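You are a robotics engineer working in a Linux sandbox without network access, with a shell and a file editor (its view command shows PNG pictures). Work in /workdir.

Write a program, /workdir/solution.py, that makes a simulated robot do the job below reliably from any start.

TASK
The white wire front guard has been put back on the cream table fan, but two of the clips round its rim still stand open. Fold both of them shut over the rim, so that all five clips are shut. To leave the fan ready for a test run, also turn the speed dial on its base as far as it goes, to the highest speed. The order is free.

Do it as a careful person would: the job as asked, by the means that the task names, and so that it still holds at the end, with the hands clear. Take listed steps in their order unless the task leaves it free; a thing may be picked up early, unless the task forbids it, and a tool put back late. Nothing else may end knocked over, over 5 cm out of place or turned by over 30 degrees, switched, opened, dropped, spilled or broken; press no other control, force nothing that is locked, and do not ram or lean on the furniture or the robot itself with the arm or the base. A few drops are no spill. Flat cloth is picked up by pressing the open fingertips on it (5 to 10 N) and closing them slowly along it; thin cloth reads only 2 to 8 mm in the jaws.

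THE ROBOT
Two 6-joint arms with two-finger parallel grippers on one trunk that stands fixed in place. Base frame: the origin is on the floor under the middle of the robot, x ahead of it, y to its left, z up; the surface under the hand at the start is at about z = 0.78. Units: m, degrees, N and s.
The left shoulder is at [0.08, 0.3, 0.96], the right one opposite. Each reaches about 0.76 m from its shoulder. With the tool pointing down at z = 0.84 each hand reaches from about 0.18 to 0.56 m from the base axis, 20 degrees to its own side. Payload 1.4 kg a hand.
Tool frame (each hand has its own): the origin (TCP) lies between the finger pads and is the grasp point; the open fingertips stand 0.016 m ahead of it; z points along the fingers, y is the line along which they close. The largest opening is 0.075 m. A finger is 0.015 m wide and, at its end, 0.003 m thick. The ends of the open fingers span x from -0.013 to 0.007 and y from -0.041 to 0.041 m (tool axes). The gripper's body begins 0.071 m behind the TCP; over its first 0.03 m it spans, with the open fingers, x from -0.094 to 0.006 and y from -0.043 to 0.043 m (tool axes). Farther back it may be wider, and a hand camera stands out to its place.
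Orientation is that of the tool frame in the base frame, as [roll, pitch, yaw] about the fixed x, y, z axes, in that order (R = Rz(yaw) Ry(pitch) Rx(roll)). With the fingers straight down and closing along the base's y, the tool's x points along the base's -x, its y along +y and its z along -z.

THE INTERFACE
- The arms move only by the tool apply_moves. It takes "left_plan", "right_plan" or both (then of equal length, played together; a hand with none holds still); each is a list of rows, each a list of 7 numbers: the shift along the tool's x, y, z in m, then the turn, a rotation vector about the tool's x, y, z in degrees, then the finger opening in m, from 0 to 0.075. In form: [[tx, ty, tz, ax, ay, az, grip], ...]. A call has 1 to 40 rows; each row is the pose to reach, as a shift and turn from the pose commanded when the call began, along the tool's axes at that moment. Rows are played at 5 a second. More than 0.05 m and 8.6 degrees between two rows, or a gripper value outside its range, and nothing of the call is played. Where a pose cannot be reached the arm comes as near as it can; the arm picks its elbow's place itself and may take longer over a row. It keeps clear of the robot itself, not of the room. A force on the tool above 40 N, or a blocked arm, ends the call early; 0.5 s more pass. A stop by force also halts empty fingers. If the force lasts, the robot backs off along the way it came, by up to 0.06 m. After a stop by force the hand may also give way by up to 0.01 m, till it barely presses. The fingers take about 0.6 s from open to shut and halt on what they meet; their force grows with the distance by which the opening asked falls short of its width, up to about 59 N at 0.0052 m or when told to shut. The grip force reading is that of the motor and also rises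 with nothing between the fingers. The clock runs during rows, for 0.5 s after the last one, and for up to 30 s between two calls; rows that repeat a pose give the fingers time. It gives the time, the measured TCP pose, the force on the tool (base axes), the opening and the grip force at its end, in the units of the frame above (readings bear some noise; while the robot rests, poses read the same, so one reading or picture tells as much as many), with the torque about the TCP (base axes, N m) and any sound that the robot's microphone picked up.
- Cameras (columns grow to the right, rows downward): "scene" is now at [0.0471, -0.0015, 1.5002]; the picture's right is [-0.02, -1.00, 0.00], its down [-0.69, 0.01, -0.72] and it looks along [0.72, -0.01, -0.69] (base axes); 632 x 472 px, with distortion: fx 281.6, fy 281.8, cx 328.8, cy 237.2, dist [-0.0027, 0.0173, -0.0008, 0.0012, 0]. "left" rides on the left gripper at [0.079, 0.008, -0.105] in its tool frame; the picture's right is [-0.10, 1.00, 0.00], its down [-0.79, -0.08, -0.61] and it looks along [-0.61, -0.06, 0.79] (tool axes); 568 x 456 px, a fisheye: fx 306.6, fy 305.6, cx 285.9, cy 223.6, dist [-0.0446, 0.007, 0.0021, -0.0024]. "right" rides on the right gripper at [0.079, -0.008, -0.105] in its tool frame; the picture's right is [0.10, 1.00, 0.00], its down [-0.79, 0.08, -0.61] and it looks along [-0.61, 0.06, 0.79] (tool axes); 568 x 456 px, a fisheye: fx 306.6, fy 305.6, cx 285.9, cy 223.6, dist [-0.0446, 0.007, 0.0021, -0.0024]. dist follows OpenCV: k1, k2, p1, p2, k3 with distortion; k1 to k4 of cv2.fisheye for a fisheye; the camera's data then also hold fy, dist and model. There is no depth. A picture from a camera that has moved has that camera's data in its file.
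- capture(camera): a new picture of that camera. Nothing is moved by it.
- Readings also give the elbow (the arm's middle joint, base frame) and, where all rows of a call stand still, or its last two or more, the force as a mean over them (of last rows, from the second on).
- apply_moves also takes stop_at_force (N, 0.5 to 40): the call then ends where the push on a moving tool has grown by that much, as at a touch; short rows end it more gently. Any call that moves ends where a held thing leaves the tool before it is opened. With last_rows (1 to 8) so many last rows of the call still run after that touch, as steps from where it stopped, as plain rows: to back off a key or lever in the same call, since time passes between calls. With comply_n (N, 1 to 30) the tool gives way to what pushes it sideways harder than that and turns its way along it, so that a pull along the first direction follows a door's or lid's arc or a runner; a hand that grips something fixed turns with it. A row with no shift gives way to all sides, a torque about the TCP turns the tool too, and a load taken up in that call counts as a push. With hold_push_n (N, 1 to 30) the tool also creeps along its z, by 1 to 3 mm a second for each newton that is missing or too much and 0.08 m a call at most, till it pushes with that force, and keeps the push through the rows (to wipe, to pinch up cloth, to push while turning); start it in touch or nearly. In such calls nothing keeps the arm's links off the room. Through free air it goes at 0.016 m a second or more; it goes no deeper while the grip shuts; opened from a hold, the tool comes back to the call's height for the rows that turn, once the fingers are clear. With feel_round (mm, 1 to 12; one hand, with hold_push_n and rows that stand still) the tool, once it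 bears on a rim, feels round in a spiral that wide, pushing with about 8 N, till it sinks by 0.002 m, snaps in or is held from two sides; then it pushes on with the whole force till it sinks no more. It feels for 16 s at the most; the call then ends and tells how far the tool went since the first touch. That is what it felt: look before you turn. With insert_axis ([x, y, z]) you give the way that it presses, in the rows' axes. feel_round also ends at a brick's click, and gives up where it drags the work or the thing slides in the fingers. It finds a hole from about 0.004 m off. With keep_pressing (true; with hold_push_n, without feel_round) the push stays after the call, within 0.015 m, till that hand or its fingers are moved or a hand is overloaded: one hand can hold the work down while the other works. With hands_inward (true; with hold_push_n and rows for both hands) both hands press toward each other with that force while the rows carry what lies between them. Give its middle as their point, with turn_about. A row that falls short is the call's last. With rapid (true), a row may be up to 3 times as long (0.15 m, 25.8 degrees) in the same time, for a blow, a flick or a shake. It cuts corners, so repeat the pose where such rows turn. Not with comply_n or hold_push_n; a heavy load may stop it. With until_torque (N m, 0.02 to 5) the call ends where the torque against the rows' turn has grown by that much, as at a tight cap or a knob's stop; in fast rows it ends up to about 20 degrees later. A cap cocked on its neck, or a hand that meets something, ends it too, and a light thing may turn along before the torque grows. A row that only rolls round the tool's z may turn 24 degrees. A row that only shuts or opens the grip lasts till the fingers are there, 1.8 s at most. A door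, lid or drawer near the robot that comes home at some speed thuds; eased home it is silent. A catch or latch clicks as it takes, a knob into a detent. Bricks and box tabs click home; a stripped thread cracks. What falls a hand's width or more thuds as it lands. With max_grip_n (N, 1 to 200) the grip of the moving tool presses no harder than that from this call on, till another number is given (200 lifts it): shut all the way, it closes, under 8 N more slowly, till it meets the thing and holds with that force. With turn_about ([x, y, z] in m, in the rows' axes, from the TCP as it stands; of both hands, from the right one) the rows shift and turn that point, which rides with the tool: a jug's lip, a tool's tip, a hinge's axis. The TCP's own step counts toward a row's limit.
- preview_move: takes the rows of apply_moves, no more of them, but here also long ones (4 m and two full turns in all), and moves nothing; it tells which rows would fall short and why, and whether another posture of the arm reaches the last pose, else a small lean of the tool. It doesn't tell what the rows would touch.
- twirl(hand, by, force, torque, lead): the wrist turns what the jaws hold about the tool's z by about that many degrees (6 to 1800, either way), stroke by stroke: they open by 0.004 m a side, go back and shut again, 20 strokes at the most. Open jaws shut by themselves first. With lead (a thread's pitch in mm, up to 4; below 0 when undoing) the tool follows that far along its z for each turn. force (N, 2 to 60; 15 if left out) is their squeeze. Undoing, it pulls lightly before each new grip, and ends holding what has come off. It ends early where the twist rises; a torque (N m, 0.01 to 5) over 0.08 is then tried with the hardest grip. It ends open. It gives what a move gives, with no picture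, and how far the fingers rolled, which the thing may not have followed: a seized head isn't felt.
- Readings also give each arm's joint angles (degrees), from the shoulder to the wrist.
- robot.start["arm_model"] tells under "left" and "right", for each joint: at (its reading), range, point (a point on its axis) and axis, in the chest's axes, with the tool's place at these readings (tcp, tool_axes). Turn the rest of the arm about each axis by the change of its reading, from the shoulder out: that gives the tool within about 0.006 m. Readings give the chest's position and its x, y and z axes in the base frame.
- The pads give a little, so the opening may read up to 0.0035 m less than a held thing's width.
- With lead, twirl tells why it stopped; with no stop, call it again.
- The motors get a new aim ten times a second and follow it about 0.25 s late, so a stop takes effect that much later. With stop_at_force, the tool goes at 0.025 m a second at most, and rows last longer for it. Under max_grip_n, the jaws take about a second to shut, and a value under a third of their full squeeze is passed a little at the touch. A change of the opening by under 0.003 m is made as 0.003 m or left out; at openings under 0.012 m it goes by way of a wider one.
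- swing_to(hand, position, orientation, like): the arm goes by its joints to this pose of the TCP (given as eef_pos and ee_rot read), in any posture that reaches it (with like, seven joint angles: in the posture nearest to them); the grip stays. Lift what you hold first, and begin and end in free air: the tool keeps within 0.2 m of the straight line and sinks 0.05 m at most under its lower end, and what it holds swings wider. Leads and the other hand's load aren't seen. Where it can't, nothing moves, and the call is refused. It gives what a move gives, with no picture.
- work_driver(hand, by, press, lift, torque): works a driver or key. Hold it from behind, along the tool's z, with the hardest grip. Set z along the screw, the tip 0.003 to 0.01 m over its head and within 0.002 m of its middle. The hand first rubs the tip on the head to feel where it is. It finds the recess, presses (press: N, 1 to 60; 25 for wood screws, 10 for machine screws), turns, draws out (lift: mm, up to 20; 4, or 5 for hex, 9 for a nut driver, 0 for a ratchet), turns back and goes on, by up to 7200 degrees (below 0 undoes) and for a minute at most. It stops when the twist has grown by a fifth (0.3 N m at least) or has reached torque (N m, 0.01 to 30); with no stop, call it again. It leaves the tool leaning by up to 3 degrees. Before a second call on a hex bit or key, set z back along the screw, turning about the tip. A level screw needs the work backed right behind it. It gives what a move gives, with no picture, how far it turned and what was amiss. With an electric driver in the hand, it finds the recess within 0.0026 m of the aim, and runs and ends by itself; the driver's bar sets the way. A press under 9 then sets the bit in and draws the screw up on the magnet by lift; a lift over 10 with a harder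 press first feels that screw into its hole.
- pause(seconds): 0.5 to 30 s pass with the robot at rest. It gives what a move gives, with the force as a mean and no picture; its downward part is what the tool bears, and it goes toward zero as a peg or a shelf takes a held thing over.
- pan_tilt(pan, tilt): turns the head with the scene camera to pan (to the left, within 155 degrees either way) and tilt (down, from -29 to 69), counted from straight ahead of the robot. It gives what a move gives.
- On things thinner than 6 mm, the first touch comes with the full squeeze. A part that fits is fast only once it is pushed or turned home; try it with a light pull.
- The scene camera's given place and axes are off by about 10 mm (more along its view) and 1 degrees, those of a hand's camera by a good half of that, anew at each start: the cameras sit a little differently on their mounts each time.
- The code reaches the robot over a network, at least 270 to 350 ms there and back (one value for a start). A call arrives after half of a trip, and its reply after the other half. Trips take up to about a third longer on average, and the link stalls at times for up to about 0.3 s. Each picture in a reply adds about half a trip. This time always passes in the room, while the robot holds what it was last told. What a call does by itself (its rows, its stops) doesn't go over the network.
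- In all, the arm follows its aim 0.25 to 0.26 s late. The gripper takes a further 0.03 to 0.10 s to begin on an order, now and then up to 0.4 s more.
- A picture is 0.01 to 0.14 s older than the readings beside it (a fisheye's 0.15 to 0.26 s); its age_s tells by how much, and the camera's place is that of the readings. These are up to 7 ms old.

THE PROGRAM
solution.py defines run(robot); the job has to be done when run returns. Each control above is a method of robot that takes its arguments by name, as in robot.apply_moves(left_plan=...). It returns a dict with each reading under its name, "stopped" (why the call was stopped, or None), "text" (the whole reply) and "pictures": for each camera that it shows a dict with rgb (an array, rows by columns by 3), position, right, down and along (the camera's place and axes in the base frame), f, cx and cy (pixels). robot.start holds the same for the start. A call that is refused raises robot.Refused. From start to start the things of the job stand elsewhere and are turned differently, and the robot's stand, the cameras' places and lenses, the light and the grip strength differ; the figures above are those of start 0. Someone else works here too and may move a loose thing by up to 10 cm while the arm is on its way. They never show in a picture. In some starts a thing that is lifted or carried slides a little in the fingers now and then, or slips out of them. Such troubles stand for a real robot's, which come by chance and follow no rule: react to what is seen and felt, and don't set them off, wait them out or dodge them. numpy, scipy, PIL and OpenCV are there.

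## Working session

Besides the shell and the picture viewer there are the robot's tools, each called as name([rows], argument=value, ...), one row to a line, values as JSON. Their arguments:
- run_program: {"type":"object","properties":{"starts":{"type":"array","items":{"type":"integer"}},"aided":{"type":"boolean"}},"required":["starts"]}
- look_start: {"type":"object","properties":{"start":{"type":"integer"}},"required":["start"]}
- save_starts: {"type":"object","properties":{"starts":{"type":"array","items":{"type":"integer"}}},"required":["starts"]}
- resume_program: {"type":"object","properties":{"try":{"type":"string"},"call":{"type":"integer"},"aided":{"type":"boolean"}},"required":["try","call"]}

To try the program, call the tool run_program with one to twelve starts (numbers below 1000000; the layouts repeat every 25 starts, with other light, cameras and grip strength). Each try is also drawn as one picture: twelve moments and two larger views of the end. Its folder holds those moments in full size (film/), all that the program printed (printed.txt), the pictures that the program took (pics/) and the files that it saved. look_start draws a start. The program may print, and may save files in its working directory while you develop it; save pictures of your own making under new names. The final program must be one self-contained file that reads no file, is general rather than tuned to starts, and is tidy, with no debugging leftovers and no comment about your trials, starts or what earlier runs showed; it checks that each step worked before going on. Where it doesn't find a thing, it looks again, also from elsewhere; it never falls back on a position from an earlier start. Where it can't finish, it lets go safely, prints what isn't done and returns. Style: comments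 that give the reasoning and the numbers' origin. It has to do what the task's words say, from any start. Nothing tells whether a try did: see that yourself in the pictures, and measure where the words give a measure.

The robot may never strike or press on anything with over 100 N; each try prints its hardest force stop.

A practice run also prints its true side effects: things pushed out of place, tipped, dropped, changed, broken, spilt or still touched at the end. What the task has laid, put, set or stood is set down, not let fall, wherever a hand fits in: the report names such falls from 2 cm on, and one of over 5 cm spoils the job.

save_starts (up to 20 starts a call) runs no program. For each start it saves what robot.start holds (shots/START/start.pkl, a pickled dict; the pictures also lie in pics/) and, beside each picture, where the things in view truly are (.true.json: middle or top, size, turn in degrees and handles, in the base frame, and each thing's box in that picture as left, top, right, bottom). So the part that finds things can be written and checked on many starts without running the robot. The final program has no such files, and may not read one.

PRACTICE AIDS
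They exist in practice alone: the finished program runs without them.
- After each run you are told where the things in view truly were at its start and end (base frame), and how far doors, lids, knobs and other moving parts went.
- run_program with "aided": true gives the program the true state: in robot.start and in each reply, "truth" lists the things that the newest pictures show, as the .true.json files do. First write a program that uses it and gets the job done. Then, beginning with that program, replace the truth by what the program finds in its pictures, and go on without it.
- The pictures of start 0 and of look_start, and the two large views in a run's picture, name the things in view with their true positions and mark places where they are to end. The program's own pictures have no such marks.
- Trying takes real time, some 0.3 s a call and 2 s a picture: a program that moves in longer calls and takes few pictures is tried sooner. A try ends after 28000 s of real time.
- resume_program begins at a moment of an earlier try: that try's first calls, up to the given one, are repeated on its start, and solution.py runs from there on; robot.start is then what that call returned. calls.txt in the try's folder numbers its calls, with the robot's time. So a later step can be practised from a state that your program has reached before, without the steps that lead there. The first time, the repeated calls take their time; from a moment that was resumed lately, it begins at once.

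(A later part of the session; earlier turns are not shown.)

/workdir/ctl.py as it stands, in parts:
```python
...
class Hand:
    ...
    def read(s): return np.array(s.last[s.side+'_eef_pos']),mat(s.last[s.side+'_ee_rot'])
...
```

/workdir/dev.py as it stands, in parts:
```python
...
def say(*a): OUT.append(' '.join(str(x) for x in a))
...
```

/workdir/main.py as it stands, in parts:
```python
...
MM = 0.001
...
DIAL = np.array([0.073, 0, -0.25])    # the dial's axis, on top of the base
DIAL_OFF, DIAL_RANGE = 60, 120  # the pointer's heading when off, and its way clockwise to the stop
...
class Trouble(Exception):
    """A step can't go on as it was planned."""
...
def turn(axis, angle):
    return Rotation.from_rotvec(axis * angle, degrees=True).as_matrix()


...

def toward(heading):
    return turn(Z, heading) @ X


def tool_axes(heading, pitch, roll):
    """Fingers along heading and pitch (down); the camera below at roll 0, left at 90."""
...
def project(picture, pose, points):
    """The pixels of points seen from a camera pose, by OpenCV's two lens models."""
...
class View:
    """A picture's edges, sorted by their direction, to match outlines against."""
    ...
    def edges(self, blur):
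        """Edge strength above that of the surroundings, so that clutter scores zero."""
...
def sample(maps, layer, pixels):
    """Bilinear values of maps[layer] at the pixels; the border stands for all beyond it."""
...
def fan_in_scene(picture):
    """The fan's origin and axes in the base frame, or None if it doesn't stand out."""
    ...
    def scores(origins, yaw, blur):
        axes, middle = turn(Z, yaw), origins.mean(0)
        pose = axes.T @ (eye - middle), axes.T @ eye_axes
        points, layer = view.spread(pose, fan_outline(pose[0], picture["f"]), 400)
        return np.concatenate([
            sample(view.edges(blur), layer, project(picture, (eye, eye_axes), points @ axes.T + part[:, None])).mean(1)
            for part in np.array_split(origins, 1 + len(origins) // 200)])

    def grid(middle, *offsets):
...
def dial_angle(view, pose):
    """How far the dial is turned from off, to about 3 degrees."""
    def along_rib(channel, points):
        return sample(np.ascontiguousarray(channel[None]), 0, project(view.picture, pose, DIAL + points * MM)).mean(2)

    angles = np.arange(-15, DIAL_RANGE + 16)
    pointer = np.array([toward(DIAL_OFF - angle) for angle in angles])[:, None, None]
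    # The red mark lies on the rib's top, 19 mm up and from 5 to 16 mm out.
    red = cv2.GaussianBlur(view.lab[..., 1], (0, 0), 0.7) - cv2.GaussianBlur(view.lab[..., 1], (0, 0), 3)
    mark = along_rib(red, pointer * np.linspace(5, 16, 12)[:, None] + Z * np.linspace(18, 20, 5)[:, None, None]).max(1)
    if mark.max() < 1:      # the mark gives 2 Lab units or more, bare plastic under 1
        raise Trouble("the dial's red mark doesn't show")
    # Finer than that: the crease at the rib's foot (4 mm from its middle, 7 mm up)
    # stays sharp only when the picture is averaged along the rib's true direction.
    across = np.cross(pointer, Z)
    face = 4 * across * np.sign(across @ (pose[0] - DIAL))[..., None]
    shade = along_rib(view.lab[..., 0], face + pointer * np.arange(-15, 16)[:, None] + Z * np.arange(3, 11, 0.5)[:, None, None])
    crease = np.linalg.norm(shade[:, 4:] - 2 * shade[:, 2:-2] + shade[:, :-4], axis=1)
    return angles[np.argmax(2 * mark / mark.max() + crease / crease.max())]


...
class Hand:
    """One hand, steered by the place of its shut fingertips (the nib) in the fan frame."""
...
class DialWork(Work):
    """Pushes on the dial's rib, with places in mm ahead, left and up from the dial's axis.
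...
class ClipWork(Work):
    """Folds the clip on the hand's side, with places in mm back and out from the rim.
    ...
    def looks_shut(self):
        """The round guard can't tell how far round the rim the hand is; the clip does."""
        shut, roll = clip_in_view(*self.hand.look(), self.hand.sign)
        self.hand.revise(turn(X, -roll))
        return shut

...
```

```bash
cd /workdir && sed -n 420,730p main.py
```

```text
        found = self._find_mount()
        self.rest()
        if not (found or self._find_mount()):
            raise Trouble(f"the {self.side} camera doesn't show its fingers")
        self.grip = SHUT
        self._play(*self.aim, step=0.02)

    def expect_fan(self, origin, axes):
        """Start from the head camera's rough fix; each look then corrects it."""
        self.fan_axes, self.offset, self.twist = axes, -axes.T @ origin, axes.T

    def to_fan(self, point):
        return self.fan_axes.T @ point + self.offset

    def nib(self):
        tcp, axes = self._pose()
        return self.to_fan(tcp + axes @ NIB)

    def _to_base(self, nib, axes):
        axes = self.twist.T @ axes
        return self.fan_axes @ (nib - self.offset) - axes @ NIB, axes

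    def look(self, rough=False):
        """Measure the hand's place against the fan; gives the view and the camera's pose."""
        view = View(self._picture(), hide_fingers=True)
        eye, eye_axes = camera_pose(view.picture)
        read_axes = eye_axes @ self.given_mount[1].T
        read_nib = self.to_fan(eye + read_axes @ (NIB - self.given_mount[0]))
        axes = self.twist @ read_axes
        pose = read_nib + axes @ (self.mount[0] - NIB), axes @ self.mount[1]
        if rough:
            # The head camera is good to about 15 mm, the hand's readings to 6 degrees.
            pose, _ = align(view, fan_outline, pose, 15 * MM, 3.5, (5, 3, 2), 20000)
        # From one look to the next, the readings' error changes by up to 10 mm and 2 degrees.
        pose, _ = align(view, fan_outline, pose, 5 * MM, 1.2, (5, 3, 2, 1.2), 10000)
        pose, quality = align(view, fan_outline, pose, 2 * MM, 0.6, (1.2, 0.7), 300)
        axes = pose[1] @ self.mount[1].T
        change = pose[0] + axes @ (NIB - self.mount[0]) - read_nib
        # A wide search finds better false matches; a jump in a narrow one means that the fan has moved.
        if quality < (0.15 if rough else 0.11) or (not rough and np.linalg.norm(change) > 18 * MM):
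            raise Trouble(f"the {self.side} camera doesn't show the fan where it was")
        self.offset = self.offset + change
        self.twist = axes @ read_axes.T
        return view, pose

    def revise(self, rotation):
        """Take the hand to be turned by this rotation about the fan's origin."""
        self.offset = self.offset + rotation @ self.nib() - self.nib()
        self.twist = rotation @ self.twist

    def _check_stop(self):
        if self.reply["stopped"]:
            self.aim, self.trim = self._pose(), np.zeros(3)
            raise Trouble(f"the {self.side} hand was stopped: {self.reply['stopped']}")

    def _swing(self, tcp, axes):
        orientation = Rotation.from_matrix(axes).as_euler("xyz", degrees=True)
        self.reply = self.robot.swing_to(hand=self.side, position=tcp.tolist(), orientation=orientation.tolist())
        self.aim, self.trim = (tcp, axes), np.zeros(3)
        self._check_stop()

    def _play(self, tcp, axes, step):
        start, start_axes = self.aim
        shift, rotation = start_axes.T @ (tcp - start), turn_between(start_axes, axes)
        count = 1 + int(max(np.linalg.norm(shift) / step, np.linalg.norm(rotation) / 7))
        rows = [[*(shift * i / count), *(rotation * i / count), self.grip] for i in range(1, count + 1)]
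        # The arm follows 0.25 s late: one more row lets it come to rest for readings and pictures.
        self.reply = self.robot.apply_moves(**{self.side + "_plan": np.array(rows + rows[-1:]).tolist()})
        self.clicks += "click" in self.reply["text"]
        self.aim = tcp, axes
        self._check_stop()

    def rest(self):
        """Draw back to the hand's own side, from where a swing to any view clears the guard."""
        self._swing(np.array([0.33, 0.26 * self.sign, 0.96]), tool_axes(-10 * self.sign, 55, 0))

    def swing(self, nib, axes):
        self._swing(*self._to_base(nib, axes))
        self.move(nib, axes)    # a swing can end 12 mm short

    def move(self, nib, axes, step=0.02):
        self._play(*self._to_base(nib + self.trim, axes), step)

    def steer(self, nib, axes, only=None):
        """Move slowly and trim away the miss; in a push only along the one free direction."""
        self.move(nib, axes, step=0.01)
        miss = nib - self.nib()
        self.trim = np.clip(self.trim + 0.6 * (miss if only is None else only * (miss @ only)), -0.02, 0.02)


class Work:
    """One hand's share of the job. A subclass gives its far view, do and back_out."""

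    def __init__(self, hand, far):
        self.hand, self.far = hand, far
        self.close_in = False       # whether the hand has to back out before it may swing

    def visit(self):
        """Go from rest to the fan and back. Gives whether the share is seen to be done."""
        hand, done = self.hand, False
        try:
            hand.expect_fan(*find_fan(hand.robot))
            hand.swing(*self.far)
            hand.look(rough=True)
            done = self.do()
        except (Trouble, hand.robot.Refused) as trouble:
            print(f"Backing off: {trouble}")
        self.leave()
        hand.rest()
        return done

    def leave(self):
        if self.close_in:
            self.back_out()
            self.hand.trim[:] = 0
            self.hand.move(*self.far)
            self.close_in = False


# ---------------------------------------------------------------- the dial

class DialWork(Work):
    """Pushes on the dial's rib, with places in mm ahead, left and up from the dial's axis.

    The fingers lie nearly level with the camera outward: only so do the gripper's
    body (86 mm thick) and the wrist's motor fit between the base and the guard,
    with 3 mm or more to spare at these headings. The rib (36 by 8 mm, from 7 to
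    18 mm up) goes round by one detent of 40 degrees for each push: the left hand
    pokes its pointer, the right sweeps its tail aside and then pokes it home.
    """

    HEIGHT = 14.5     # the 5 mm thick nib overlaps the rib and clears the disc under it
    SWEEP_FROM = 18   # from this turn on, the right hand's fingers get in beside the tail
    POKE_FROM = 68    # from this turn on, the tail lies far enough left to be poked

    def __init__(self, hand):
        self.heading = -15 if hand.sign > 0 else 30
        self.axes = turn(Z, self.heading)
        self.roll = 90 * hand.sign
        self.level = self.pitched(8)
        super().__init__(hand, (self.at(-150, 15 * hand.sign, 60), self.pitched(30)))

    def pitched(self, pitch):
        return tool_axes(self.heading, pitch, self.roll)

    def at(self, ahead, left, up=HEIGHT):
        return DIAL + self.axes @ [ahead, left, up] * MM

    def where(self):
        return self.axes.T @ (self.hand.nib() - DIAL) / MM

    def enter(self, ahead, left):
        """Go in under the guard one way only, so that the friction's trim settles."""
        self.hand.move(self.at(-100, left, 19), self.pitched(15))
        self.close_in = True
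        self.hand.trim[2] = -3 * MM     # friction holds the nib high while the arm reaches out
        for back in (60, 40, 22, 10, 0):
            self.hand.look()
            self.hand.steer(self.at(ahead - back, left), self.level)
            # Along its reach the arm is stiff, and trails by under 2.5 mm in free air.
            if self.where()[0] < ahead - back - 3.5:
                raise Trouble(f"the {self.hand.side} hand is held up on its way to the dial")

    def back_out(self):
        ahead, left, _ = self.where()
        # Drawing in, the friction holds the nib a little more low than it held it high.
        self.hand.trim[2] = np.clip(abs(self.hand.trim[2]) + 2 * MM, 5 * MM, 12 * MM)
        for back in (12, 30, 55):
            if ahead - back > -100:
                self.hand.steer(self.at(ahead - back, left), self.level, only=Z)
        self.hand.move(self.at(-100, left, 19), self.pitched(15))

    def poke(self, ahead, left, goal):
        """Push straight on an end of the rib, following its arc, till the nib is at the goal."""
        self.enter(ahead[0], left[0])
        for aim in np.arange(ahead[0] + 2.5, goal + 12, 2.5):
            self.hand.steer(self.at(aim, np.interp(aim, ahead, left)), self.level, only=Z)
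            reached = self.where()[0]
            # At about 2 N/mm, a lag of 8 mm would be more than the loose fan stands.
            if reached > goal or aim - reached > 8:
                break

    def sweep(self):
        """Sweep the rib's tail to the left with the fingers' side, 5 mm in from its end.

        Sideways the arm is soft (0.13 N/mm), so its aim has to lead by up to 60 mm. The
        aim goes round the shoulder, as the joints do, and creeps ahead so that the
        fingers' slope can't wedge them out.
        """
        depth, start = -13, -18
        self.enter(depth, start)
        shoulder = self.hand.to_fan(np.array([0.06, 0.3 * self.hand.sign, 0]))
        creep = 0
        for way in np.arange(5, 90, 5) * MM:
            arm = self.at(depth + creep, start) - shoulder
            swing = turn(Z, np.degrees(way / np.hypot(*arm[:2])))
            self.hand.steer(shoulder + swing @ arm, swing @ self.level, only=Z)
            ahead, left, _ = self.where()
            if left > 2:    # the tail has gone over the detent's crest
                break
            creep = min(creep + 0.2 + 0.6 * max(depth - ahead, 0), 6)

    def do(self):
        self.hand.move(*self.far)
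        poked_home = False
        for pushes in range(PUSHES + 1):
            angle = dial_angle(*self.hand.look(rough=True))
            # The dial can stick on the last crest, 15 to 20 degrees short of its stop.
            done = angle >= self.SWEEP_FROM if self.hand.sign > 0 else poked_home and angle > DIAL_RANGE - 8
            if done or pushes == PUSHES:
                return done
            if self.hand.sign > 0:
                # Farther than 9 mm ahead, the wrist's motor would meet the guard.
                self.poke((-8, 7), (19.5, 18.5), 6.5)
            elif angle < self.SWEEP_FROM:
                return False
            elif angle < self.POKE_FROM:
                self.sweep()
            else:
                # At the stop the rib lies square across the hand, its face 4 mm before the axis.
                self.poke((-23, -15, -10, -4), (10, 11, 15, 17.5), -5)
                poked_home = True
            self.leave()


# ---------------------------------------------------------------- the clips

class ClipWork(Work):
    """Folds the clip on the hand's side, with places in mm back and out from the rim.

    The fingers point back and 40 degrees inward. The nib takes the open clip's lip
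    back along an arc about the rim, and then presses it down till the catch clicks.
    """

    VIEW = (-55, 30)
    APPROACH = ((-42, 16), (-32, 10))
    FOLD = ((-15, 9), (-9, 9), (-4, 10), (1, 10), (6, 10), (9, 9), (12, 6), (14, 3), (16, 0), (18, -3), (20, -6))

    def __init__(self, hand):
        super().__init__(hand, (np.array([-0.13, 0.16 * hand.sign, 0]), tool_axes(-28 * hand.sign, 40, 0)))
        self.outward = clip_outward(hand.sign)
        self.along_rim = hand.sign * np.cross(self.outward, X)
        fingers = np.cos(np.radians(40)) * X - np.sin(np.radians(40)) * self.outward
        self.axes = np.column_stack([self.along_rim, np.cross(fingers, self.along_rim), fingers])
        self.pushes, self.clicked = 0, False

    def at(self, back, out):
        return back * MM * X + (RIM_RADIUS + out * MM) * self.outward

    def looks_shut(self):
        """The round guard can't tell how far round the rim the hand is; the clip does."""
        shut, roll = clip_in_view(*self.hand.look(), self.hand.sign)
        self.hand.revise(turn(X, -roll))
        return shut

    def back_out(self):
        self.hand.trim[:] = 0
        back = self.hand.nib()[0] / MM
        self.hand.move(self.at(min(back - 8, 0), 30), self.axes)
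        self.hand.move(self.at(-75, 40), self.axes)

    def fold(self):
        for point in self.APPROACH:
            self.hand.steer(self.at(*point), self.axes)
            self.looks_shut()
        self.hand.steer(self.at(-22, 9), self.axes)
        self.pushes += 1
        clicks = self.hand.clicks
        for point in self.FOLD:
            self.hand.steer(self.at(*point), self.axes, only=self.along_rim)
            # Pressing on after the click would only swivel the fan's head.
            if self.hand.clicks > clicks:
                break
        self.back_out()
        self.clicked = self.hand.clicks > clicks

    def do(self):
        self.close_in = True
        self.hand.move(self.at(-75, 40), self.axes)
        for pushes in range(PUSHES + 1):
            self.looks_shut()
            self.hand.steer(self.at(*self.VIEW), self.axes)
            # A clip that only rests on its catch looks shut too: it takes a click, or a second full push.
            done = self.looks_shut() and (self.clicked or self.pushes >= 2)
            if done or pushes == PUSHES:
                return done
            self.fold()


def run(robot):
    left, right = Hand(robot, "left"), Hand(robot, "right")
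    to_do = {
        "turn the dial to its highest speed": [DialWork(left), DialWork(right)],
        "shut the right clip": [ClipWork(right)],
        "shut the left clip": [ClipWork(left)],
    }
    try:
        left.get_ready()
        right.get_ready()
        for _ in range(ROUNDS):
            for name, shares in list(to_do.items()):
                if all(share.visit() for share in shares):
                    del to_do[name]
    except (Trouble, robot.Refused) as trouble:
        # A hand that can't get clear holds nothing, and does least harm by keeping still.
        print(f"Giving up: {trouble}")
    print("Not done: " + "; ".join(to_do) if to_do else "Both clips are shut and the dial is at its stop.")
```

```bash
cd /workdir && cat dev.py; cat sm.py; ls runs; python -m pyflakes main.py 2>&1 | head; awk 'length>110{print FILENAME": "FNR": "length}' main.py
```

```text
# ======== development hooks ========
import pickle,sys
np.set_printoptions(precision=1,suppress=True,linewidth=200)
LOG=[]; TRUTH={}; OUT=[]; Q=[0]
def say(*a): OUT.append(' '.join(str(x) for x in a))
def _state():
    o=[]
    for n,k in (('second table fan guard clip','L'),('fifth table fan guard clip','R'),('table fan speed dial','D'),('table fan motor','M')):
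        if n in TRUTH: o.append(f"{k}={TRUTH[n]['now']:.0f}" if k!='M' else f"M={TRUTH[n]['now']:.1f}")
    if 'table fan front guard' in TRUTH: o.append(str(TRUTH['table fan front guard']['centre'][:2]))
    return ' '.join(o)
def _picture(self):
    r=self.robot.capture(camera=self.side)
    for t in r.get('truth',[]): TRUTH[t['name']]=t
    pic=r['pictures'][self.side]
    LOG.append(dict(cam=self.side,pic=pic,tag=sys._getframe(3).f_code.co_name,truth=dict(TRUTH),read={k:v for k,v in self.reply.items() if k!='pictures'},mount=self.mount))
    return pic
Hand._picture=_picture
_align=align
def align(*a):
    p,q=_align(*a); Q[0]=q; return p,q
_look=Hand.look
def look(self,rough=False):
    o=self.offset.copy(); tw=self.twist.copy()
    try: v,pose=_look(self,rough)
    except Trouble: say('look',len(LOG)-1,'FAILED',round(Q[0],3)); raise
    LOG[-1].update(pose=pose,rough=rough,q=Q[0],chg=self.offset-o)
    say('look',len(LOG)-1,LOG[-1]['tag'],'R' if rough else '','chg',(self.offset-o)*1000,round(np.linalg.norm(turn_between(tw,self.twist)),1),'q',round(Q[0],2),_state())
    return v,pose
Hand.look=look
_cal=Hand._find_mount
def cal(self):
    ok=_cal(self); say('mount',(self.mount[0]-self.given_mount[0])*1000,round(Q[0],2)); return ok
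Hand._find_mount=cal
_steer=Hand.steer
def steer(self,nib,axes,*a,**k):
    _steer(self,nib,axes,*a,**k); n=self.nib(); F=np.array(self.reply[self.side+'_wrist_force'])
    if nib[2]<-0.15: B=turn(Z,-15 if self.sign>0 else 30).T; o=DIAL
    else:
        out=turn(X,self.sign*18)@Y*self.sign; B=np.array([X,out,-self.sign*np.cross(out,X)]); o=RIM_RADIUS*out
    extra=[x for x in self.reply['text'].split('\n') if not x.startswith(('left','right','clock','chest','head '))]
    say('   want',B@(nib-o)*1000,'at',B@(n-o)*1000,'trim',B@self.trim*1000,'F',B@F,*extra)
    if any('click' not in x for x in extra): print(*extra)
Hand.steer=steer
_ds,_cs,_ff=dial_angle,clip_in_view,find_fan
def dial_angle(view,pose):
    LOG[-1]['ask']='dial'
    s=_ds(view,pose); say('ANGLE',s); print(s,end=' '); return s
def clip_in_view(view,pose,sign):
    LOG[-1]['ask']='clip'
    s=_cs(view,pose,sign); say('CLIP',s[0],round(s[1],1)); print('os'[int(s[0])],end=''); return s
def find_fan(robot):
    f=_ff(robot); say('FAN',f[0]*1000,round(np.degrees(np.arctan2(f[1][1,0],f[1][0,0])),1)); return f
_fs=fan_in_scene; SC=[]
def fan_in_scene(p):
    SC.append(p); f=_fs(p)
    if f is None: say('NO FAN')
    return f
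_run=run
def run(robot):
    try: _run(robot)
    finally:
        pickle.dump(LOG,open('log.pkl','wb')); pickle.dump(SC,open('scene.pkl','wb')); open('trace.txt','w').write('\n'.join(OUT)+'\n')
import sys,re,glob,numpy as np
for r in sys.argv[1:]:
    T=open(r+'/trace.txt').read().split('\n')
    q=[float(m.group(1)) for l in T for m in [re.search(r' q ([\d.]+)',l)] if m]
    rolls=[float(l.split()[2]) for l in T if l.startswith('CLIP')]
    print(r,'qmin',min(q),'rolls',rolls,[l for l in T if 'FAILED' in l or 'NO FAN' in l])
    print('   FAN',[l[4:] for l in T if l.startswith('FAN')])
    # push segments: runs of >=4 steer lines
    seg=[];cur=[]
    for l in T:
        if l.startswith('   want'): cur.append(l)
        else:
            if len(cur)>=4: seg.append((cur,l))
            cur=[]
    for cur,nx in seg:
        A=np.array([[float(x) for x in re.findall(r'-?\d+\.?\d*',l)[:12]] for l in cur])
        dial=abs(A[0,2]-14.5)<0.1
        P=A[:-3] if dial else A
        lag=P[:,:3]-P[:,3:6]
        print('   ','dial' if dial else 'clip','end want',P[-1,:2],'at',P[-1,3:6],'maxlag',np.abs(lag).max(0).round(1),'Fx',P[:,9].min(),'z',A[:,5].min(),A[:,5].max(),'clk',[i-len(P)+1 for i,l in enumerate(cur) if 'click' in l],nx[nx.find(' L='):])
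003_start1
004_start1
005_start4
006_start4
007_start1
008_start1
009_start1
010_start1
011_start4
012_start1
013_start0
013_start10
014_start0
014_start2
014_start3
014_start5
015_start3
015_start6
015_start7
015_start8
016_start0
016_start11
016_start12
016_start13
016_start14
016_start9
python3.13: No module named pyflakes
main.py: 321: 119
main.py: 354: 118
main.py: 360: 119
main.py: 367: 128
main.py: 477: 113
main.py: 656: 113
```

```bash
cd /workdir && cp main.py main_v2.py && python - <<'EOF'
s=open('main.py').read()
def rep(a,b):
    global s
    assert s.count(a)==1,(s.count(a),a)
    s=s.replace(a,b)
rep('''        return np.concatenate([
            sample(view.edges(blur), layer, project(picture, (eye, eye_axes), points @ axes.T + part[:, None])).mean(1)
            for part in np.array_split(origins, 1 + len(origins) // 200)])
''','''        pixels = (project(picture, (eye, eye_axes), points @ axes.T + part[:, None])
                  for part in np.array_split(origins, 1 + len(origins) // 200))
        return np.concatenate([sample(view.edges(blur), layer, part).mean(1) for part in pixels])
''')
rep('''    def along_rib(channel, points):
        return sample(np.ascontiguousarray(channel[None]), 0, project(view.picture, pose, DIAL + points * MM)).mean(2)

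    angles = np.arange(-15, DIAL_RANGE + 16)
    pointer = np.array([toward(DIAL_OFF - angle) for angle in angles])[:, None, None]
''','''    angles = np.arange(-15, DIAL_RANGE + 16)
    pointer = np.array([turn(Z, DIAL_OFF - angle) @ X for angle in angles])[:, None, None]

    def along_rib(channel, outs, ups, aside=0):
        """For each angle and height, the channel's mean along the rib; lengths in mm."""
        points = DIAL + (aside + pointer * outs[:, None] + Z * ups[:, None, None]) * MM
        return sample(np.ascontiguousarray(channel[None]), 0, project(view.picture, pose, points)).mean(2)

''')
rep('''    mark = along_rib(red, pointer * np.linspace(5, 16, 12)[:, None] + Z * np.linspace(18, 20, 5)[:, None, None]).max(1)
''','''    mark = along_rib(red, np.linspace(5, 16, 12), np.linspace(18, 20, 5)).max(1)
''')
rep('''    shade = along_rib(view.lab[..., 0], face + pointer * np.arange(-15, 16)[:, None] + Z * np.arange(3, 11, 0.5)[:, None, None])
''','''    shade = along_rib(view.lab[..., 0], np.arange(-15, 16), np.arange(3, 11, 0.5), face)
''')
rep('''def toward(heading):
    return turn(Z, heading) @ X


''','')
rep('''        orientation = Rotation.from_matrix(axes).as_euler("xyz", degrees=True)
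        self.reply = self.robot.swing_to(hand=self.side, position=tcp.tolist(), orientation=orientation.tolist())
''','''        orientation = Rotation.from_matrix(axes).as_euler("xyz", degrees=True).tolist()
        self.reply = self.robot.swing_to(hand=self.side, position=tcp.tolist(), orientation=orientation)
''')
rep('''    FOLD = ((-15, 9), (-9, 9), (-4, 10), (1, 10), (6, 10), (9, 9), (12, 6), (14, 3), (16, 0), (18, -3), (20, -6))
''','''    FOLD = ((-15, 9), (-9, 9), (-4, 10), (1, 10), (6, 10), (9, 9),
            (12, 6), (14, 3), (16, 0), (18, -3), (20, -6))
''')
rep('''        self.pushes, self.clicked = 0, False
''','''        self.pushes, self.clicked, self.was_open = 0, False, False
''')
rep('''            # A clip that only rests on its catch looks shut too: it takes a click, or a second full push.
            done = self.looks_shut() and (self.clicked or self.pushes >= 2)
''','''            shut = self.looks_shut()
            self.was_open |= self.clicked or not shut
            # A clip that only rests on its catch looks shut too: it takes a click, or a second full push.
            done = shut and (self.clicked or self.pushes >= 2)
''')
rep('''    to_do = {
        "turn the dial to its highest speed": [DialWork(left), DialWork(right)],
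        "shut the right clip": [ClipWork(right)],
        "shut the left clip": [ClipWork(left)],
    }
''','''    clips = ClipWork(right), ClipWork(left)
    to_do = {"turn the dial to its highest speed": [DialWork(left), DialWork(right)]}
    to_do.update({f"shut the {clip.hand.side} clip": [clip] for clip in clips})
''')
rep('''    print("Not done: " + "; ".join(to_do) if to_do else "Both clips are shut and the dial is at its stop.")
''','''    undone = list(to_do)
    # Two clips stand open: unless they were the two at the sides, one of the others still does.
    if any(clip.pushes and not clip.was_open for clip in clips):
        undone.append("shut an open clip at the rim's top or bottom")
    print("Not done: " + "; ".join(undone) if undone else "Both clips are shut and the dial is at its stop.")
''')
open('main.py','w').write(s)
EOF
awk 'length>110{print FILENAME": "FNR": "length}' main.py; grep -n "toward" main.py
python - <<'EOF'
# same results before and after the tidy-up, on logged pictures
import pickle,glob,numpy as np,importlib
import main as A, main_v2 as B
for r in sorted(glob.glob('runs/016_*'))[:3]:
    L=pickle.load(open(r+'/log.pkl','rb'))
    print(r,[(int(A.dial_angle(A.View(e['pic'],True),e['pose'])),int(B.dial_angle(B.View(e['pic'],True),e['pose']))) for e in L if e.get('ask')=='dial'])
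    S=pickle.load(open(r+'/scene.pkl','rb'))
    print(A.fan_in_scene(S[0])[0],B.fan_in_scene(S[0])[0])
EOF
```

```text
56:    """From the hub toward the side clip on the left (sign 1) or right (-1)."""
runs/016_start0 [(-2, -2), (39, 39), (36, 36), (99, 99), (123, 123)]
[ 0.552 -0.011  1.07 ] [ 0.552 -0.011  1.07 ]
runs/016_start11 [(-2, -2), (27, 27), (27, 27), (101, 101), (123, 123)]
[0.646 0.058 1.07 ] [0.646 0.058 1.07 ]
runs/016_start12 [(-4, -4), (36, 36), (39, 39), (105, 105), (121, 121)]
[ 0.651 -0.014  1.07 ] [ 0.651 -0.014  1.07 ]
```

```bash
cd /workdir && cat > faults.py <<'EOF'

# ======== injected faults, to exercise the recovery paths ========
N=dict(find=0,enter_left=0,enter_right=0,fold_right=0,fold_left=0)
_ff2=find_fan
def find_fan(robot):
    o,a=_ff2(robot); N['find']+=1
    if N['find']==1: say('FAULT fan 70 mm left'); o=o+[0.01,0.07,0]
    if N['find']==2: say('FAULT fan 50 mm right, 30 nearer'); o=o+[-0.03,-0.05,0]
    return o,a
_look2=Hand.look
def look(self,rough=False):
    f=sys._getframe(1); name=f.f_code.co_name
    if name=='looks_shut': name=f.f_back.f_code.co_name
    k=name+'_'+self.side
    if k in N:
        N[k]+=1
        if (k,N[k]) in (('enter_right',5),('fold_left',2)):
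            say('FAULT look',k); raise Trouble('injected at '+k)
    return _look2(self,rough)
Hand.look=look
EOF
cat main.py dev.py faults.py > solution.py && python -c "import solution"
```

```text
(no output)
```

run_program(starts=[29,32])

```text
start 29: the program ran to its end; ended at 320 s after 197 calls; force stops 0; side effects: none; picture: runs/017_start29/film.png
truly, at the start (base frame, m): second table fan guard clip middle [0.636, 0.169, 1.125], turned to 100.0 degrees (shut 0.0, open 100.0); fifth table fan guard clip middle [0.636, -0.169, 1.125], turned to 100.0 degrees (shut 0.0, open 100.0); table fan speed dial middle [0.715, 0.0, 0.825], turned to 0.0 degrees (shut 0.0, open 120.0); second pedestal fan guard clip middle [0.667, 0.357, 0.84], turned to 100.0 degrees (shut 0.0, open 100.0); fourth table fan guard clip middle [0.649, -0.104, 0.927], turned to 0.0 degrees (shut 0.0, open 100.0); third table fan guard clip middle [0.649, 0.104, 0.927], turned to 0.0 degrees (shut 0.0, open 100.0); soap paste tin middle [0.71, -0.275, 0.79], turned 0.0 degrees; table fan front guard middle [0.611, 0.0, 1.07], turned -90.0 degrees; spares drawer middle [0.594, 0.037, 0.647], slid to 0.0 (shut 0.0, open 0.36); table fan rotor nut middle [0.631, 0.0, 1.07], turned -90.0 degrees; table fan guard screw middle [0.716, 0.056, 1.07], turned -90.0 degrees; table fan rotor middle [0.671, -0.015, 1.059], turned -90.0 degrees
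truly, at the end (base frame, m): second table fan guard clip middle [0.649, 0.168, 1.125], turned to 0.3 degrees (shut 0.0, open 100.0); fifth table fan guard clip middle [0.649, -0.168, 1.124], turned to -0.0 degrees (shut 0.0, open 100.0); table fan speed dial middle [0.715, 0.0, 0.825], turned to 119.9 degrees (shut 0.0, open 120.0); fourth table fan guard clip middle [0.649, -0.104, 0.927], turned to 0.0 degrees (shut 0.0, open 100.0); third table fan guard clip middle [0.649, 0.104, 0.927], turned to 0.0 degrees (shut 0.0, open 100.0); second pedestal fan guard clip middle [0.667, 0.357, 0.84], turned to 100.0 degrees (shut 0.0, open 100.0); table fan front guard middle [0.611, 0.0, 1.07], turned -90.0 degrees; table fan rotor nut middle [0.631, 0.0, 1.07], turned -90.0 degrees; soap paste tin middle [0.71, -0.275, 0.79], turned 0.0 degrees; table fan rotor middle [0.671, -0.015, 1.059], turned -90.0 degrees
truly, parts that move: second table fan guard clip turns from 0 (shut) to 100 (open) degrees: 100 at the start, 0.3 to 100 on the way, 0.3 at the end; fifth table fan guard clip turns from 0 (shut) to 100 (open) degrees: 100 at the start, -0 to 100 on the way, -0 at the end; table fan speed dial turns from 0 (shut) to 120 (open) degrees: 0 at the start, 0 to 120 on the way, 119.9 at the end; second pedestal fan guard clip turns from 0 (shut) to 100 (open) degrees: 100 at the start, 100 to 100 on the way, 100 at the end; fourth table fan guard clip turns from 0 (shut) to 100 (open) degrees: 0 at the start, 0 to 0 on the way, 0 at the end; third table fan guard clip turns from 0 (shut) to 100 (open) degrees: 0 at the start, 0 to 0 on the way, 0 at the end; spares drawer slides from 0 (shut) to 360 (open) mm: 0 at the start, 0 to 0 on the way, 0 at the end; table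 fan motor turns from 0 (shut) to 42 (open) degrees: 0 at the start, 0 to 0 on the way, 0 at the end
-2 41 39 Backing off: injected at enter_right
oooossoooBacking off: injected at fold_left
42 38 106 119 oooossBoth clips are shut and the dial is at its stop.

start 32: the program ran to its end; ended at 328 s after 202 calls; force stops 0; side effects: none; picture: runs/017_start32/film.png
truly, at the start (base frame, m): second table fan guard clip middle [0.586, 0.169, 1.125], turned to 100.0 degrees (shut 0.0, open 100.0); fifth table fan guard clip middle [0.586, -0.169, 1.125], turned to 100.0 degrees (shut 0.0, open 100.0); table fan speed dial middle [0.665, 0.0, 0.825], turned to 0.0 degrees (shut 0.0, open 120.0); soap paste tin middle [0.492, -0.32, 0.79], turned 0.0 degrees; second pedestal fan guard clip middle [0.617, 0.357, 0.84], turned to 100.0 degrees (shut 0.0, open 100.0); third table fan guard clip middle [0.599, 0.104, 0.927], turned to 0.0 degrees (shut 0.0, open 100.0); fourth table fan guard clip middle [0.599, -0.104, 0.927], turned to 0.0 degrees (shut 0.0, open 100.0); table fan front guard middle [0.561, 0.0, 1.07], turned -90.0 degrees; spares drawer middle [0.544, 0.037, 0.647], slid to 0.0 (shut 0.0, open 0.36); table fan rotor nut middle [0.581, 0.0, 1.07], turned -90.0 degrees; table fan guard screw middle [0.666, 0.056, 1.07], turned -90.0 degrees; table fan rotor middle [0.621, -0.015, 1.059], turned -90.0 degrees; table fan guard screw middle [0.666, 0.0, 1.014], turned -90.0 degrees; third pedestal fan guard clip middle [0.657, 0.637, 0.84], turned to 100.0 degrees (shut 0.0, open 100.0); table fan rear guard middle [0.631, 0.0, 1.07], turned -90.0 degrees
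truly, at the end (base frame, m): second table fan guard clip middle [0.599, 0.169, 1.124], turned to 0.1 degrees (shut 0.0, open 100.0); fifth table fan guard clip middle [0.598, -0.167, 1.124], turned to -0.0 degrees (shut 0.0, open 100.0); table fan speed dial middle [0.665, 0.0, 0.825], turned to 120.0 degrees (shut 0.0, open 120.0); soap paste tin middle [0.492, -0.32, 0.79], turned 0.0 degrees; fourth table fan guard clip middle [0.598, -0.103, 0.927], turned to 0.0 degrees (shut 0.0, open 100.0); third table fan guard clip middle [0.599, 0.104, 0.927], turned to 0.0 degrees (shut 0.0, open 100.0); second pedestal fan guard clip middle [0.617, 0.357, 0.84], turned to 100.0 degrees (shut 0.0, open 100.0); table fan front guard middle [0.561, 0.001, 1.07], turned -90.0 degrees; table fan rotor nut middle [0.581, 0.001, 1.07], turned -90.0 degrees; table fan rotor middle [0.621, -0.015, 1.059], turned -90.0 degrees; table fan guard screw middle [0.666, 0.056, 1.07], turned -90.0 degrees; table fan rear guard middle [0.631, 0.001, 1.07], turned -90.0 degrees; table fan guard screw middle [0.666, 0.0, 1.014], turned -90.0 degrees; spares drawer middle [0.544, 0.037, 0.647], slid to 0.0 (shut 0.0, open 0.36)
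truly, parts that move: second table fan guard clip turns from 0 (shut) to 100 (open) degrees: 100 at the start, 0.1 to 100 on the way, 0.1 at the end; fifth table fan guard clip turns from 0 (shut) to 100 (open) degrees: 100 at the start, -0 to 100 on the way, -0 at the end; table fan speed dial turns from 0 (shut) to 120 (open) degrees: 0 at the start, 0 to 120 on the way, 120 at the end; second pedestal fan guard clip turns from 0 (shut) to 100 (open) degrees: 100 at the start, 100 to 100 on the way, 100 at the end; third table fan guard clip turns from 0 (shut) to 100 (open) degrees: 0 at the start, 0 to 0 on the way, 0 at the end; fourth table fan guard clip turns from 0 (shut) to 100 (open) degrees: 0 at the start, 0 to 0 on the way, 0 at the end; spares drawer slides from 0 (shut) to 360 (open) mm: 0 at the start, 0 to 0 on the way, 0 at the end; third pedestal fan guard clip turns from 0 (shut) to 100 (open) degrees: 100 at the start, 100 to 100 on the way, 100 at the end
-1 41 37 Backing off: injected at enter_right
oooossoooBacking off: injected at fold_left
39 38 104 120 oooossBoth clips are shut and the dial is at its stop.
```

```bash
cd /workdir && grep -n -A3 "FAULT" runs/017_start29/trace.txt | cut -c1-200; echo; grep -n -A3 "FAULT" runs/017_start32/trace.txt | cut -c1-200; python sm.py runs/017_*
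```

```text
4:FAULT fan 70 mm left
5-look 2 look R chg [17.  75.8 -7.9] 5.0 q 0.21 
6-look 3 look R chg [ 2.9 -0.1 -0.3] 1.0 q 0.21 
7-ANGLE -2
--
31:FAULT fan 50 mm right, 30 nearer
32-look 10 look R chg [-28.5 -50.2  -7.5] 3.7 q 0.25 
33-look 11 look R chg [ 1.2 -0.9  0. ] 0.4 q 0.26 
34-ANGLE 39
--
43:FAULT look enter_right
44-   want [-34.5 -18.   14.5] at [-34.9 -16.8  12.1] trim [ 0.5  2.3 10.9] F [ 5.2 -0.6 -3.4]
45-   want [-52.5 -18.   14.5] at [-52.6 -15.6  13.2] trim [ 0.5  2.3 11.7] F [ 4.6  0.2 -2.6]
46-   want [-77.5 -18.   14.5] at [-77.3 -15.7  14.3] trim [ 0.5  2.3 11.8] F [ 4.2 -1.1 -4.3]
--
84:FAULT look fold_left
85-FAN [ 643.    5. 1070.] 0.0
86-look 27 look R chg [ 7.3  5.5 -7.3] 5.5 q 0.22 
87-look 28 look R chg [ 0.7  0.8 -1.9] 0.6 q 0.22 

4:FAULT fan 70 mm left
5-look 2 look R chg [ 6.7 57.7  0.3] 1.2 q 0.2 
6-look 3 look R chg [ 1.1  1.3 -0.6] 0.4 q 0.23 
7-ANGLE -1
--
30:FAULT fan 50 mm right, 30 nearer
31-look 10 look R chg [-36.1 -64.6   6. ] 1.8 q 0.24 
32-look 11 look R chg [ 1.   0.8 -1.9] 0.2 q 0.24 
33-ANGLE 37
--
42:FAULT look enter_right
43-   want [-34.8 -18.   14.5] at [-35.5 -17.3  15. ] trim [-0.1  1.2  8.9] F [ 3.5 -0.3 -3.5]
44-   want [-52.8 -18.   14.5] at [-53.  -17.1  12.8] trim [-0.1  1.2  9.9] F [ 3.8 -0.4 -3.8]
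45-   want [-77.8 -18.   14.5] at [-79.2 -16.7  15.3] trim [-0.1  1.2  9.4] F [ 3.  -0.2 -3.8]
--
84:FAULT look fold_left
85-FAN [ 589.  -14. 1070.] 0.0
86-look 27 look R chg [ -2.9 -12.1  -0.6] 1.3 q 0.23 
87-look 28 look R chg [-0.7 -1.4 -0.1] 0.3 q 0.23 
runs/017_start29 qmin 0.14 rolls [0.4, 0.2, -0.6, -0.6, -0.4, 0.6, -0.4, 0.8, 1.4, 0.8, -0.2, 0.2, 0.8, -0.2, 0.8] []
   FAN ['[ 643.    5. 1070.] 0.0', '[ 643.    5. 1070.] 0.0', '[ 643.    5. 1070.] 0.0', '[ 643.    5. 1070.] 0.0', '[ 643.    5. 1070.] 0.0', '[ 643.    5. 1070.] 0.0', '[ 643.    5. 1070.] 0.0']
    dial end want [ 9.5 18.5] at [ 8.1 18.8 14.1] maxlag [1.4 0.8 1.6] Fx -10.8 z 10.7 16.1 clk [1]  
    clip end want [12.  6.] at [11.5  9.7 -0.8] maxlag [2.4 3.7 2.8] Fx -10.8 z -0.8 2.8 clk [0]  
    dial end want [-7.5 31.9] at [-9.5 23.  14.1] maxlag [ 4.6 33.9  0.9] Fx -8.6 z 11.6 15.2 clk [0]  
    dial end want [-5.5 16.9] at [-4.6 16.3 14.6] maxlag [0.9 0.8 1.5] Fx -10.8 z 12.4 15.2 clk [-1]  
    clip end want [9. 9.] at [ 7.7 10.3  0.7] maxlag [1.8 1.3 1.5] Fx -6.8 z 0.5 1.5 clk [0]  
runs/017_start32 qmin 0.17 rolls [0.8, 0.8, 0.2, 0.8, 0.2, -0.8, 0.0, -0.4, 0.0, -1.4, 1.0, 0.2, 1.4, 0.2, -1.0] []
   FAN ['[ 589.  -14. 1070.] 0.0', '[ 589.  -14. 1070.] 0.0', '[ 589.  -14. 1070.] 0.0', '[ 589.  -14. 1070.] 0.0', '[ 589.  -14. 1070.] 0.0', '[ 589.  -14. 1070.] 0.0', '[ 589.  -14. 1070.] 0.0']
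    dial end want [ 7.  18.5] at [ 6.7 17.9 14.5] maxlag [1.5 0.9 0.6] Fx -9.9 z 12.8 15.1 clk [0]  
    clip end want [14.  3.] at [11.6  9.5 -0.5] maxlag [2.4 6.5 1.9] Fx -8.2 z -0.8 1.9 clk [0]  
    dial end want [-5.4 46.9] at [-9.1 46.8 12.5] maxlag [ 7.9 47.3  2.9] Fx -7.5 z 11.6 16.5 clk [0]  
    dial end want [-3.  17.5] at [-4.4 16.6 14.2] maxlag [1.4 1.1 0.7] Fx -8.4 z 12.2 17.4 clk [-1]  
    clip end want [12.  6.] at [9.7 7.2 0.9] maxlag [2.3 1.6 3.8] Fx -7.4 z -0.3 3.8 clk [0]  
```

View /workdir/runs/017_start32/film.png

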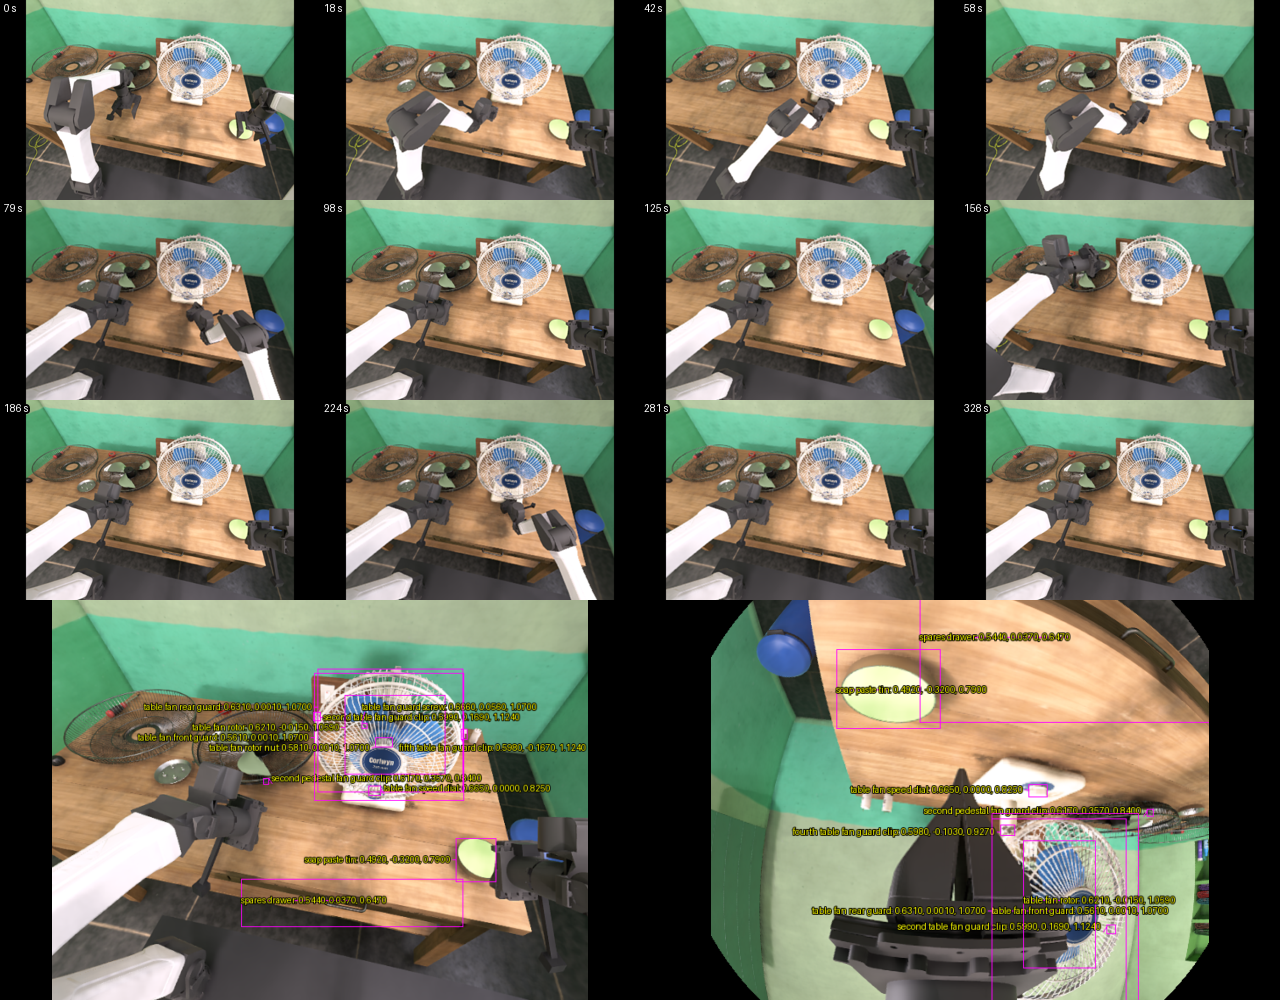

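```bash
cd /workdir && cp main.py solution.py && python -c "import solution" && python - <<'EOF'
import ast,re
s=open('solution.py').read(); t=ast.parse(s)
names=set()
for n in ast.walk(t):
    if isinstance(n,(ast.FunctionDef,ast.ClassDef)): names.add(n.name)
    if isinstance(n,ast.Name) and isinstance(n.ctx,ast.Store): names.add(n.id)
    if isinstance(n,ast.Attribute) and isinstance(n.ctx,ast.Store): names.add(n.attr)
print('used once:',[n for n in names if len(re.findall(r'\b'+n+r'\b',s))<2])
print(re.findall(r'.*(?:open\(|pickle|truth|debug|trial).*',s))
EOF
sed -n 345,372p solution.py; sed -n 688,735p solution.py
```

```text
used once: []
[]


def dial_angle(view, pose):
    """How far the dial is turned from off, to about 3 degrees."""
    angles = np.arange(-15, DIAL_RANGE + 16)
    pointer = np.array([turn(Z, DIAL_OFF - angle) @ X for angle in angles])[:, None, None]

    def along_rib(channel, outs, ups, aside=0):
        """For each angle and height, the channel's mean along the rib; lengths in mm."""
        points = DIAL + (aside + pointer * outs[:, None] + Z * ups[:, None, None]) * MM
        return sample(np.ascontiguousarray(channel[None]), 0, project(view.picture, pose, points)).mean(2)

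    # The red mark lies on the rib's top, 19 mm up and from 5 to 16 mm out.
    red = cv2.GaussianBlur(view.lab[..., 1], (0, 0), 0.7) - cv2.GaussianBlur(view.lab[..., 1], (0, 0), 3)
    mark = along_rib(red, np.linspace(5, 16, 12), np.linspace(18, 20, 5)).max(1)
    if mark.max() < 1:      # the mark gives 2 Lab units or more, bare plastic under 1
        raise Trouble("the dial's red mark doesn't show")
    # Finer than that: the crease at the rib's foot (4 mm from its middle, 7 mm up)
    # stays sharp only when the picture is averaged along the rib's true direction.
    across = np.cross(pointer, Z)
    face = 4 * across * np.sign(across @ (pose[0] - DIAL))[..., None]
    shade = along_rib(view.lab[..., 0], np.arange(-15, 16), np.arange(3, 11, 0.5), face)
    crease = np.linalg.norm(shade[:, 4:] - 2 * shade[:, 2:-2] + shade[:, :-4], axis=1)
    return angles[np.argmax(2 * mark / mark.max() + crease / crease.max())]


def clip_in_view(view, pose, sign):
    """Whether a side clip is shut, and how far round the rim it lies from its expected place."""
        for point in self.FOLD:
            self.hand.steer(self.at(*point), self.axes, only=self.along_rim)
            # Pressing on after the click would only swivel the fan's head.
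            if self.hand.clicks > clicks:
                break
        self.back_out()
        self.clicked = self.hand.clicks > clicks

    def do(self):
        self.close_in = True
        self.hand.move(self.at(-75, 40), self.axes)
        for pushes in range(PUSHES + 1):
            self.looks_shut()
            self.hand.steer(self.at(*self.VIEW), self.axes)
            shut = self.looks_shut()
            self.was_open |= self.clicked or not shut
            # A clip that only rests on its catch looks shut too: it takes a click, or a second full push.
            done = shut and (self.clicked or self.pushes >= 2)
            if done or pushes == PUSHES:
                return done
            self.fold()


def run(robot):
    left, right = Hand(robot, "left"), Hand(robot, "right")
    clips = ClipWork(right), ClipWork(left)
    to_do = {"turn the dial to its highest speed": [DialWork(left), DialWork(right)]}
    to_do.update({f"shut the {clip.hand.side} clip": [clip] for clip in clips})
    try:
        left.get_ready()
        right.get_ready()
        for _ in range(ROUNDS):
            for name, shares in list(to_do.items()):
                if all(share.visit() for share in shares):
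                    del to_do[name]
    except (Trouble, robot.Refused) as trouble:
        # A hand that can't get clear holds nothing, and does least harm by keeping still.
        print(f"Giving up: {trouble}")
    undone = list(to_do)
    # Two clips stand open: unless they were the two at the sides, one of the others still does.
    if any(clip.pushes and not clip.was_open for clip in clips):
        undone.append("shut an open clip at the rim's top or bottom")
    print("Not done: " + "; ".join(undone) if undone else "Both clips are shut and the dial is at its stop.")
```

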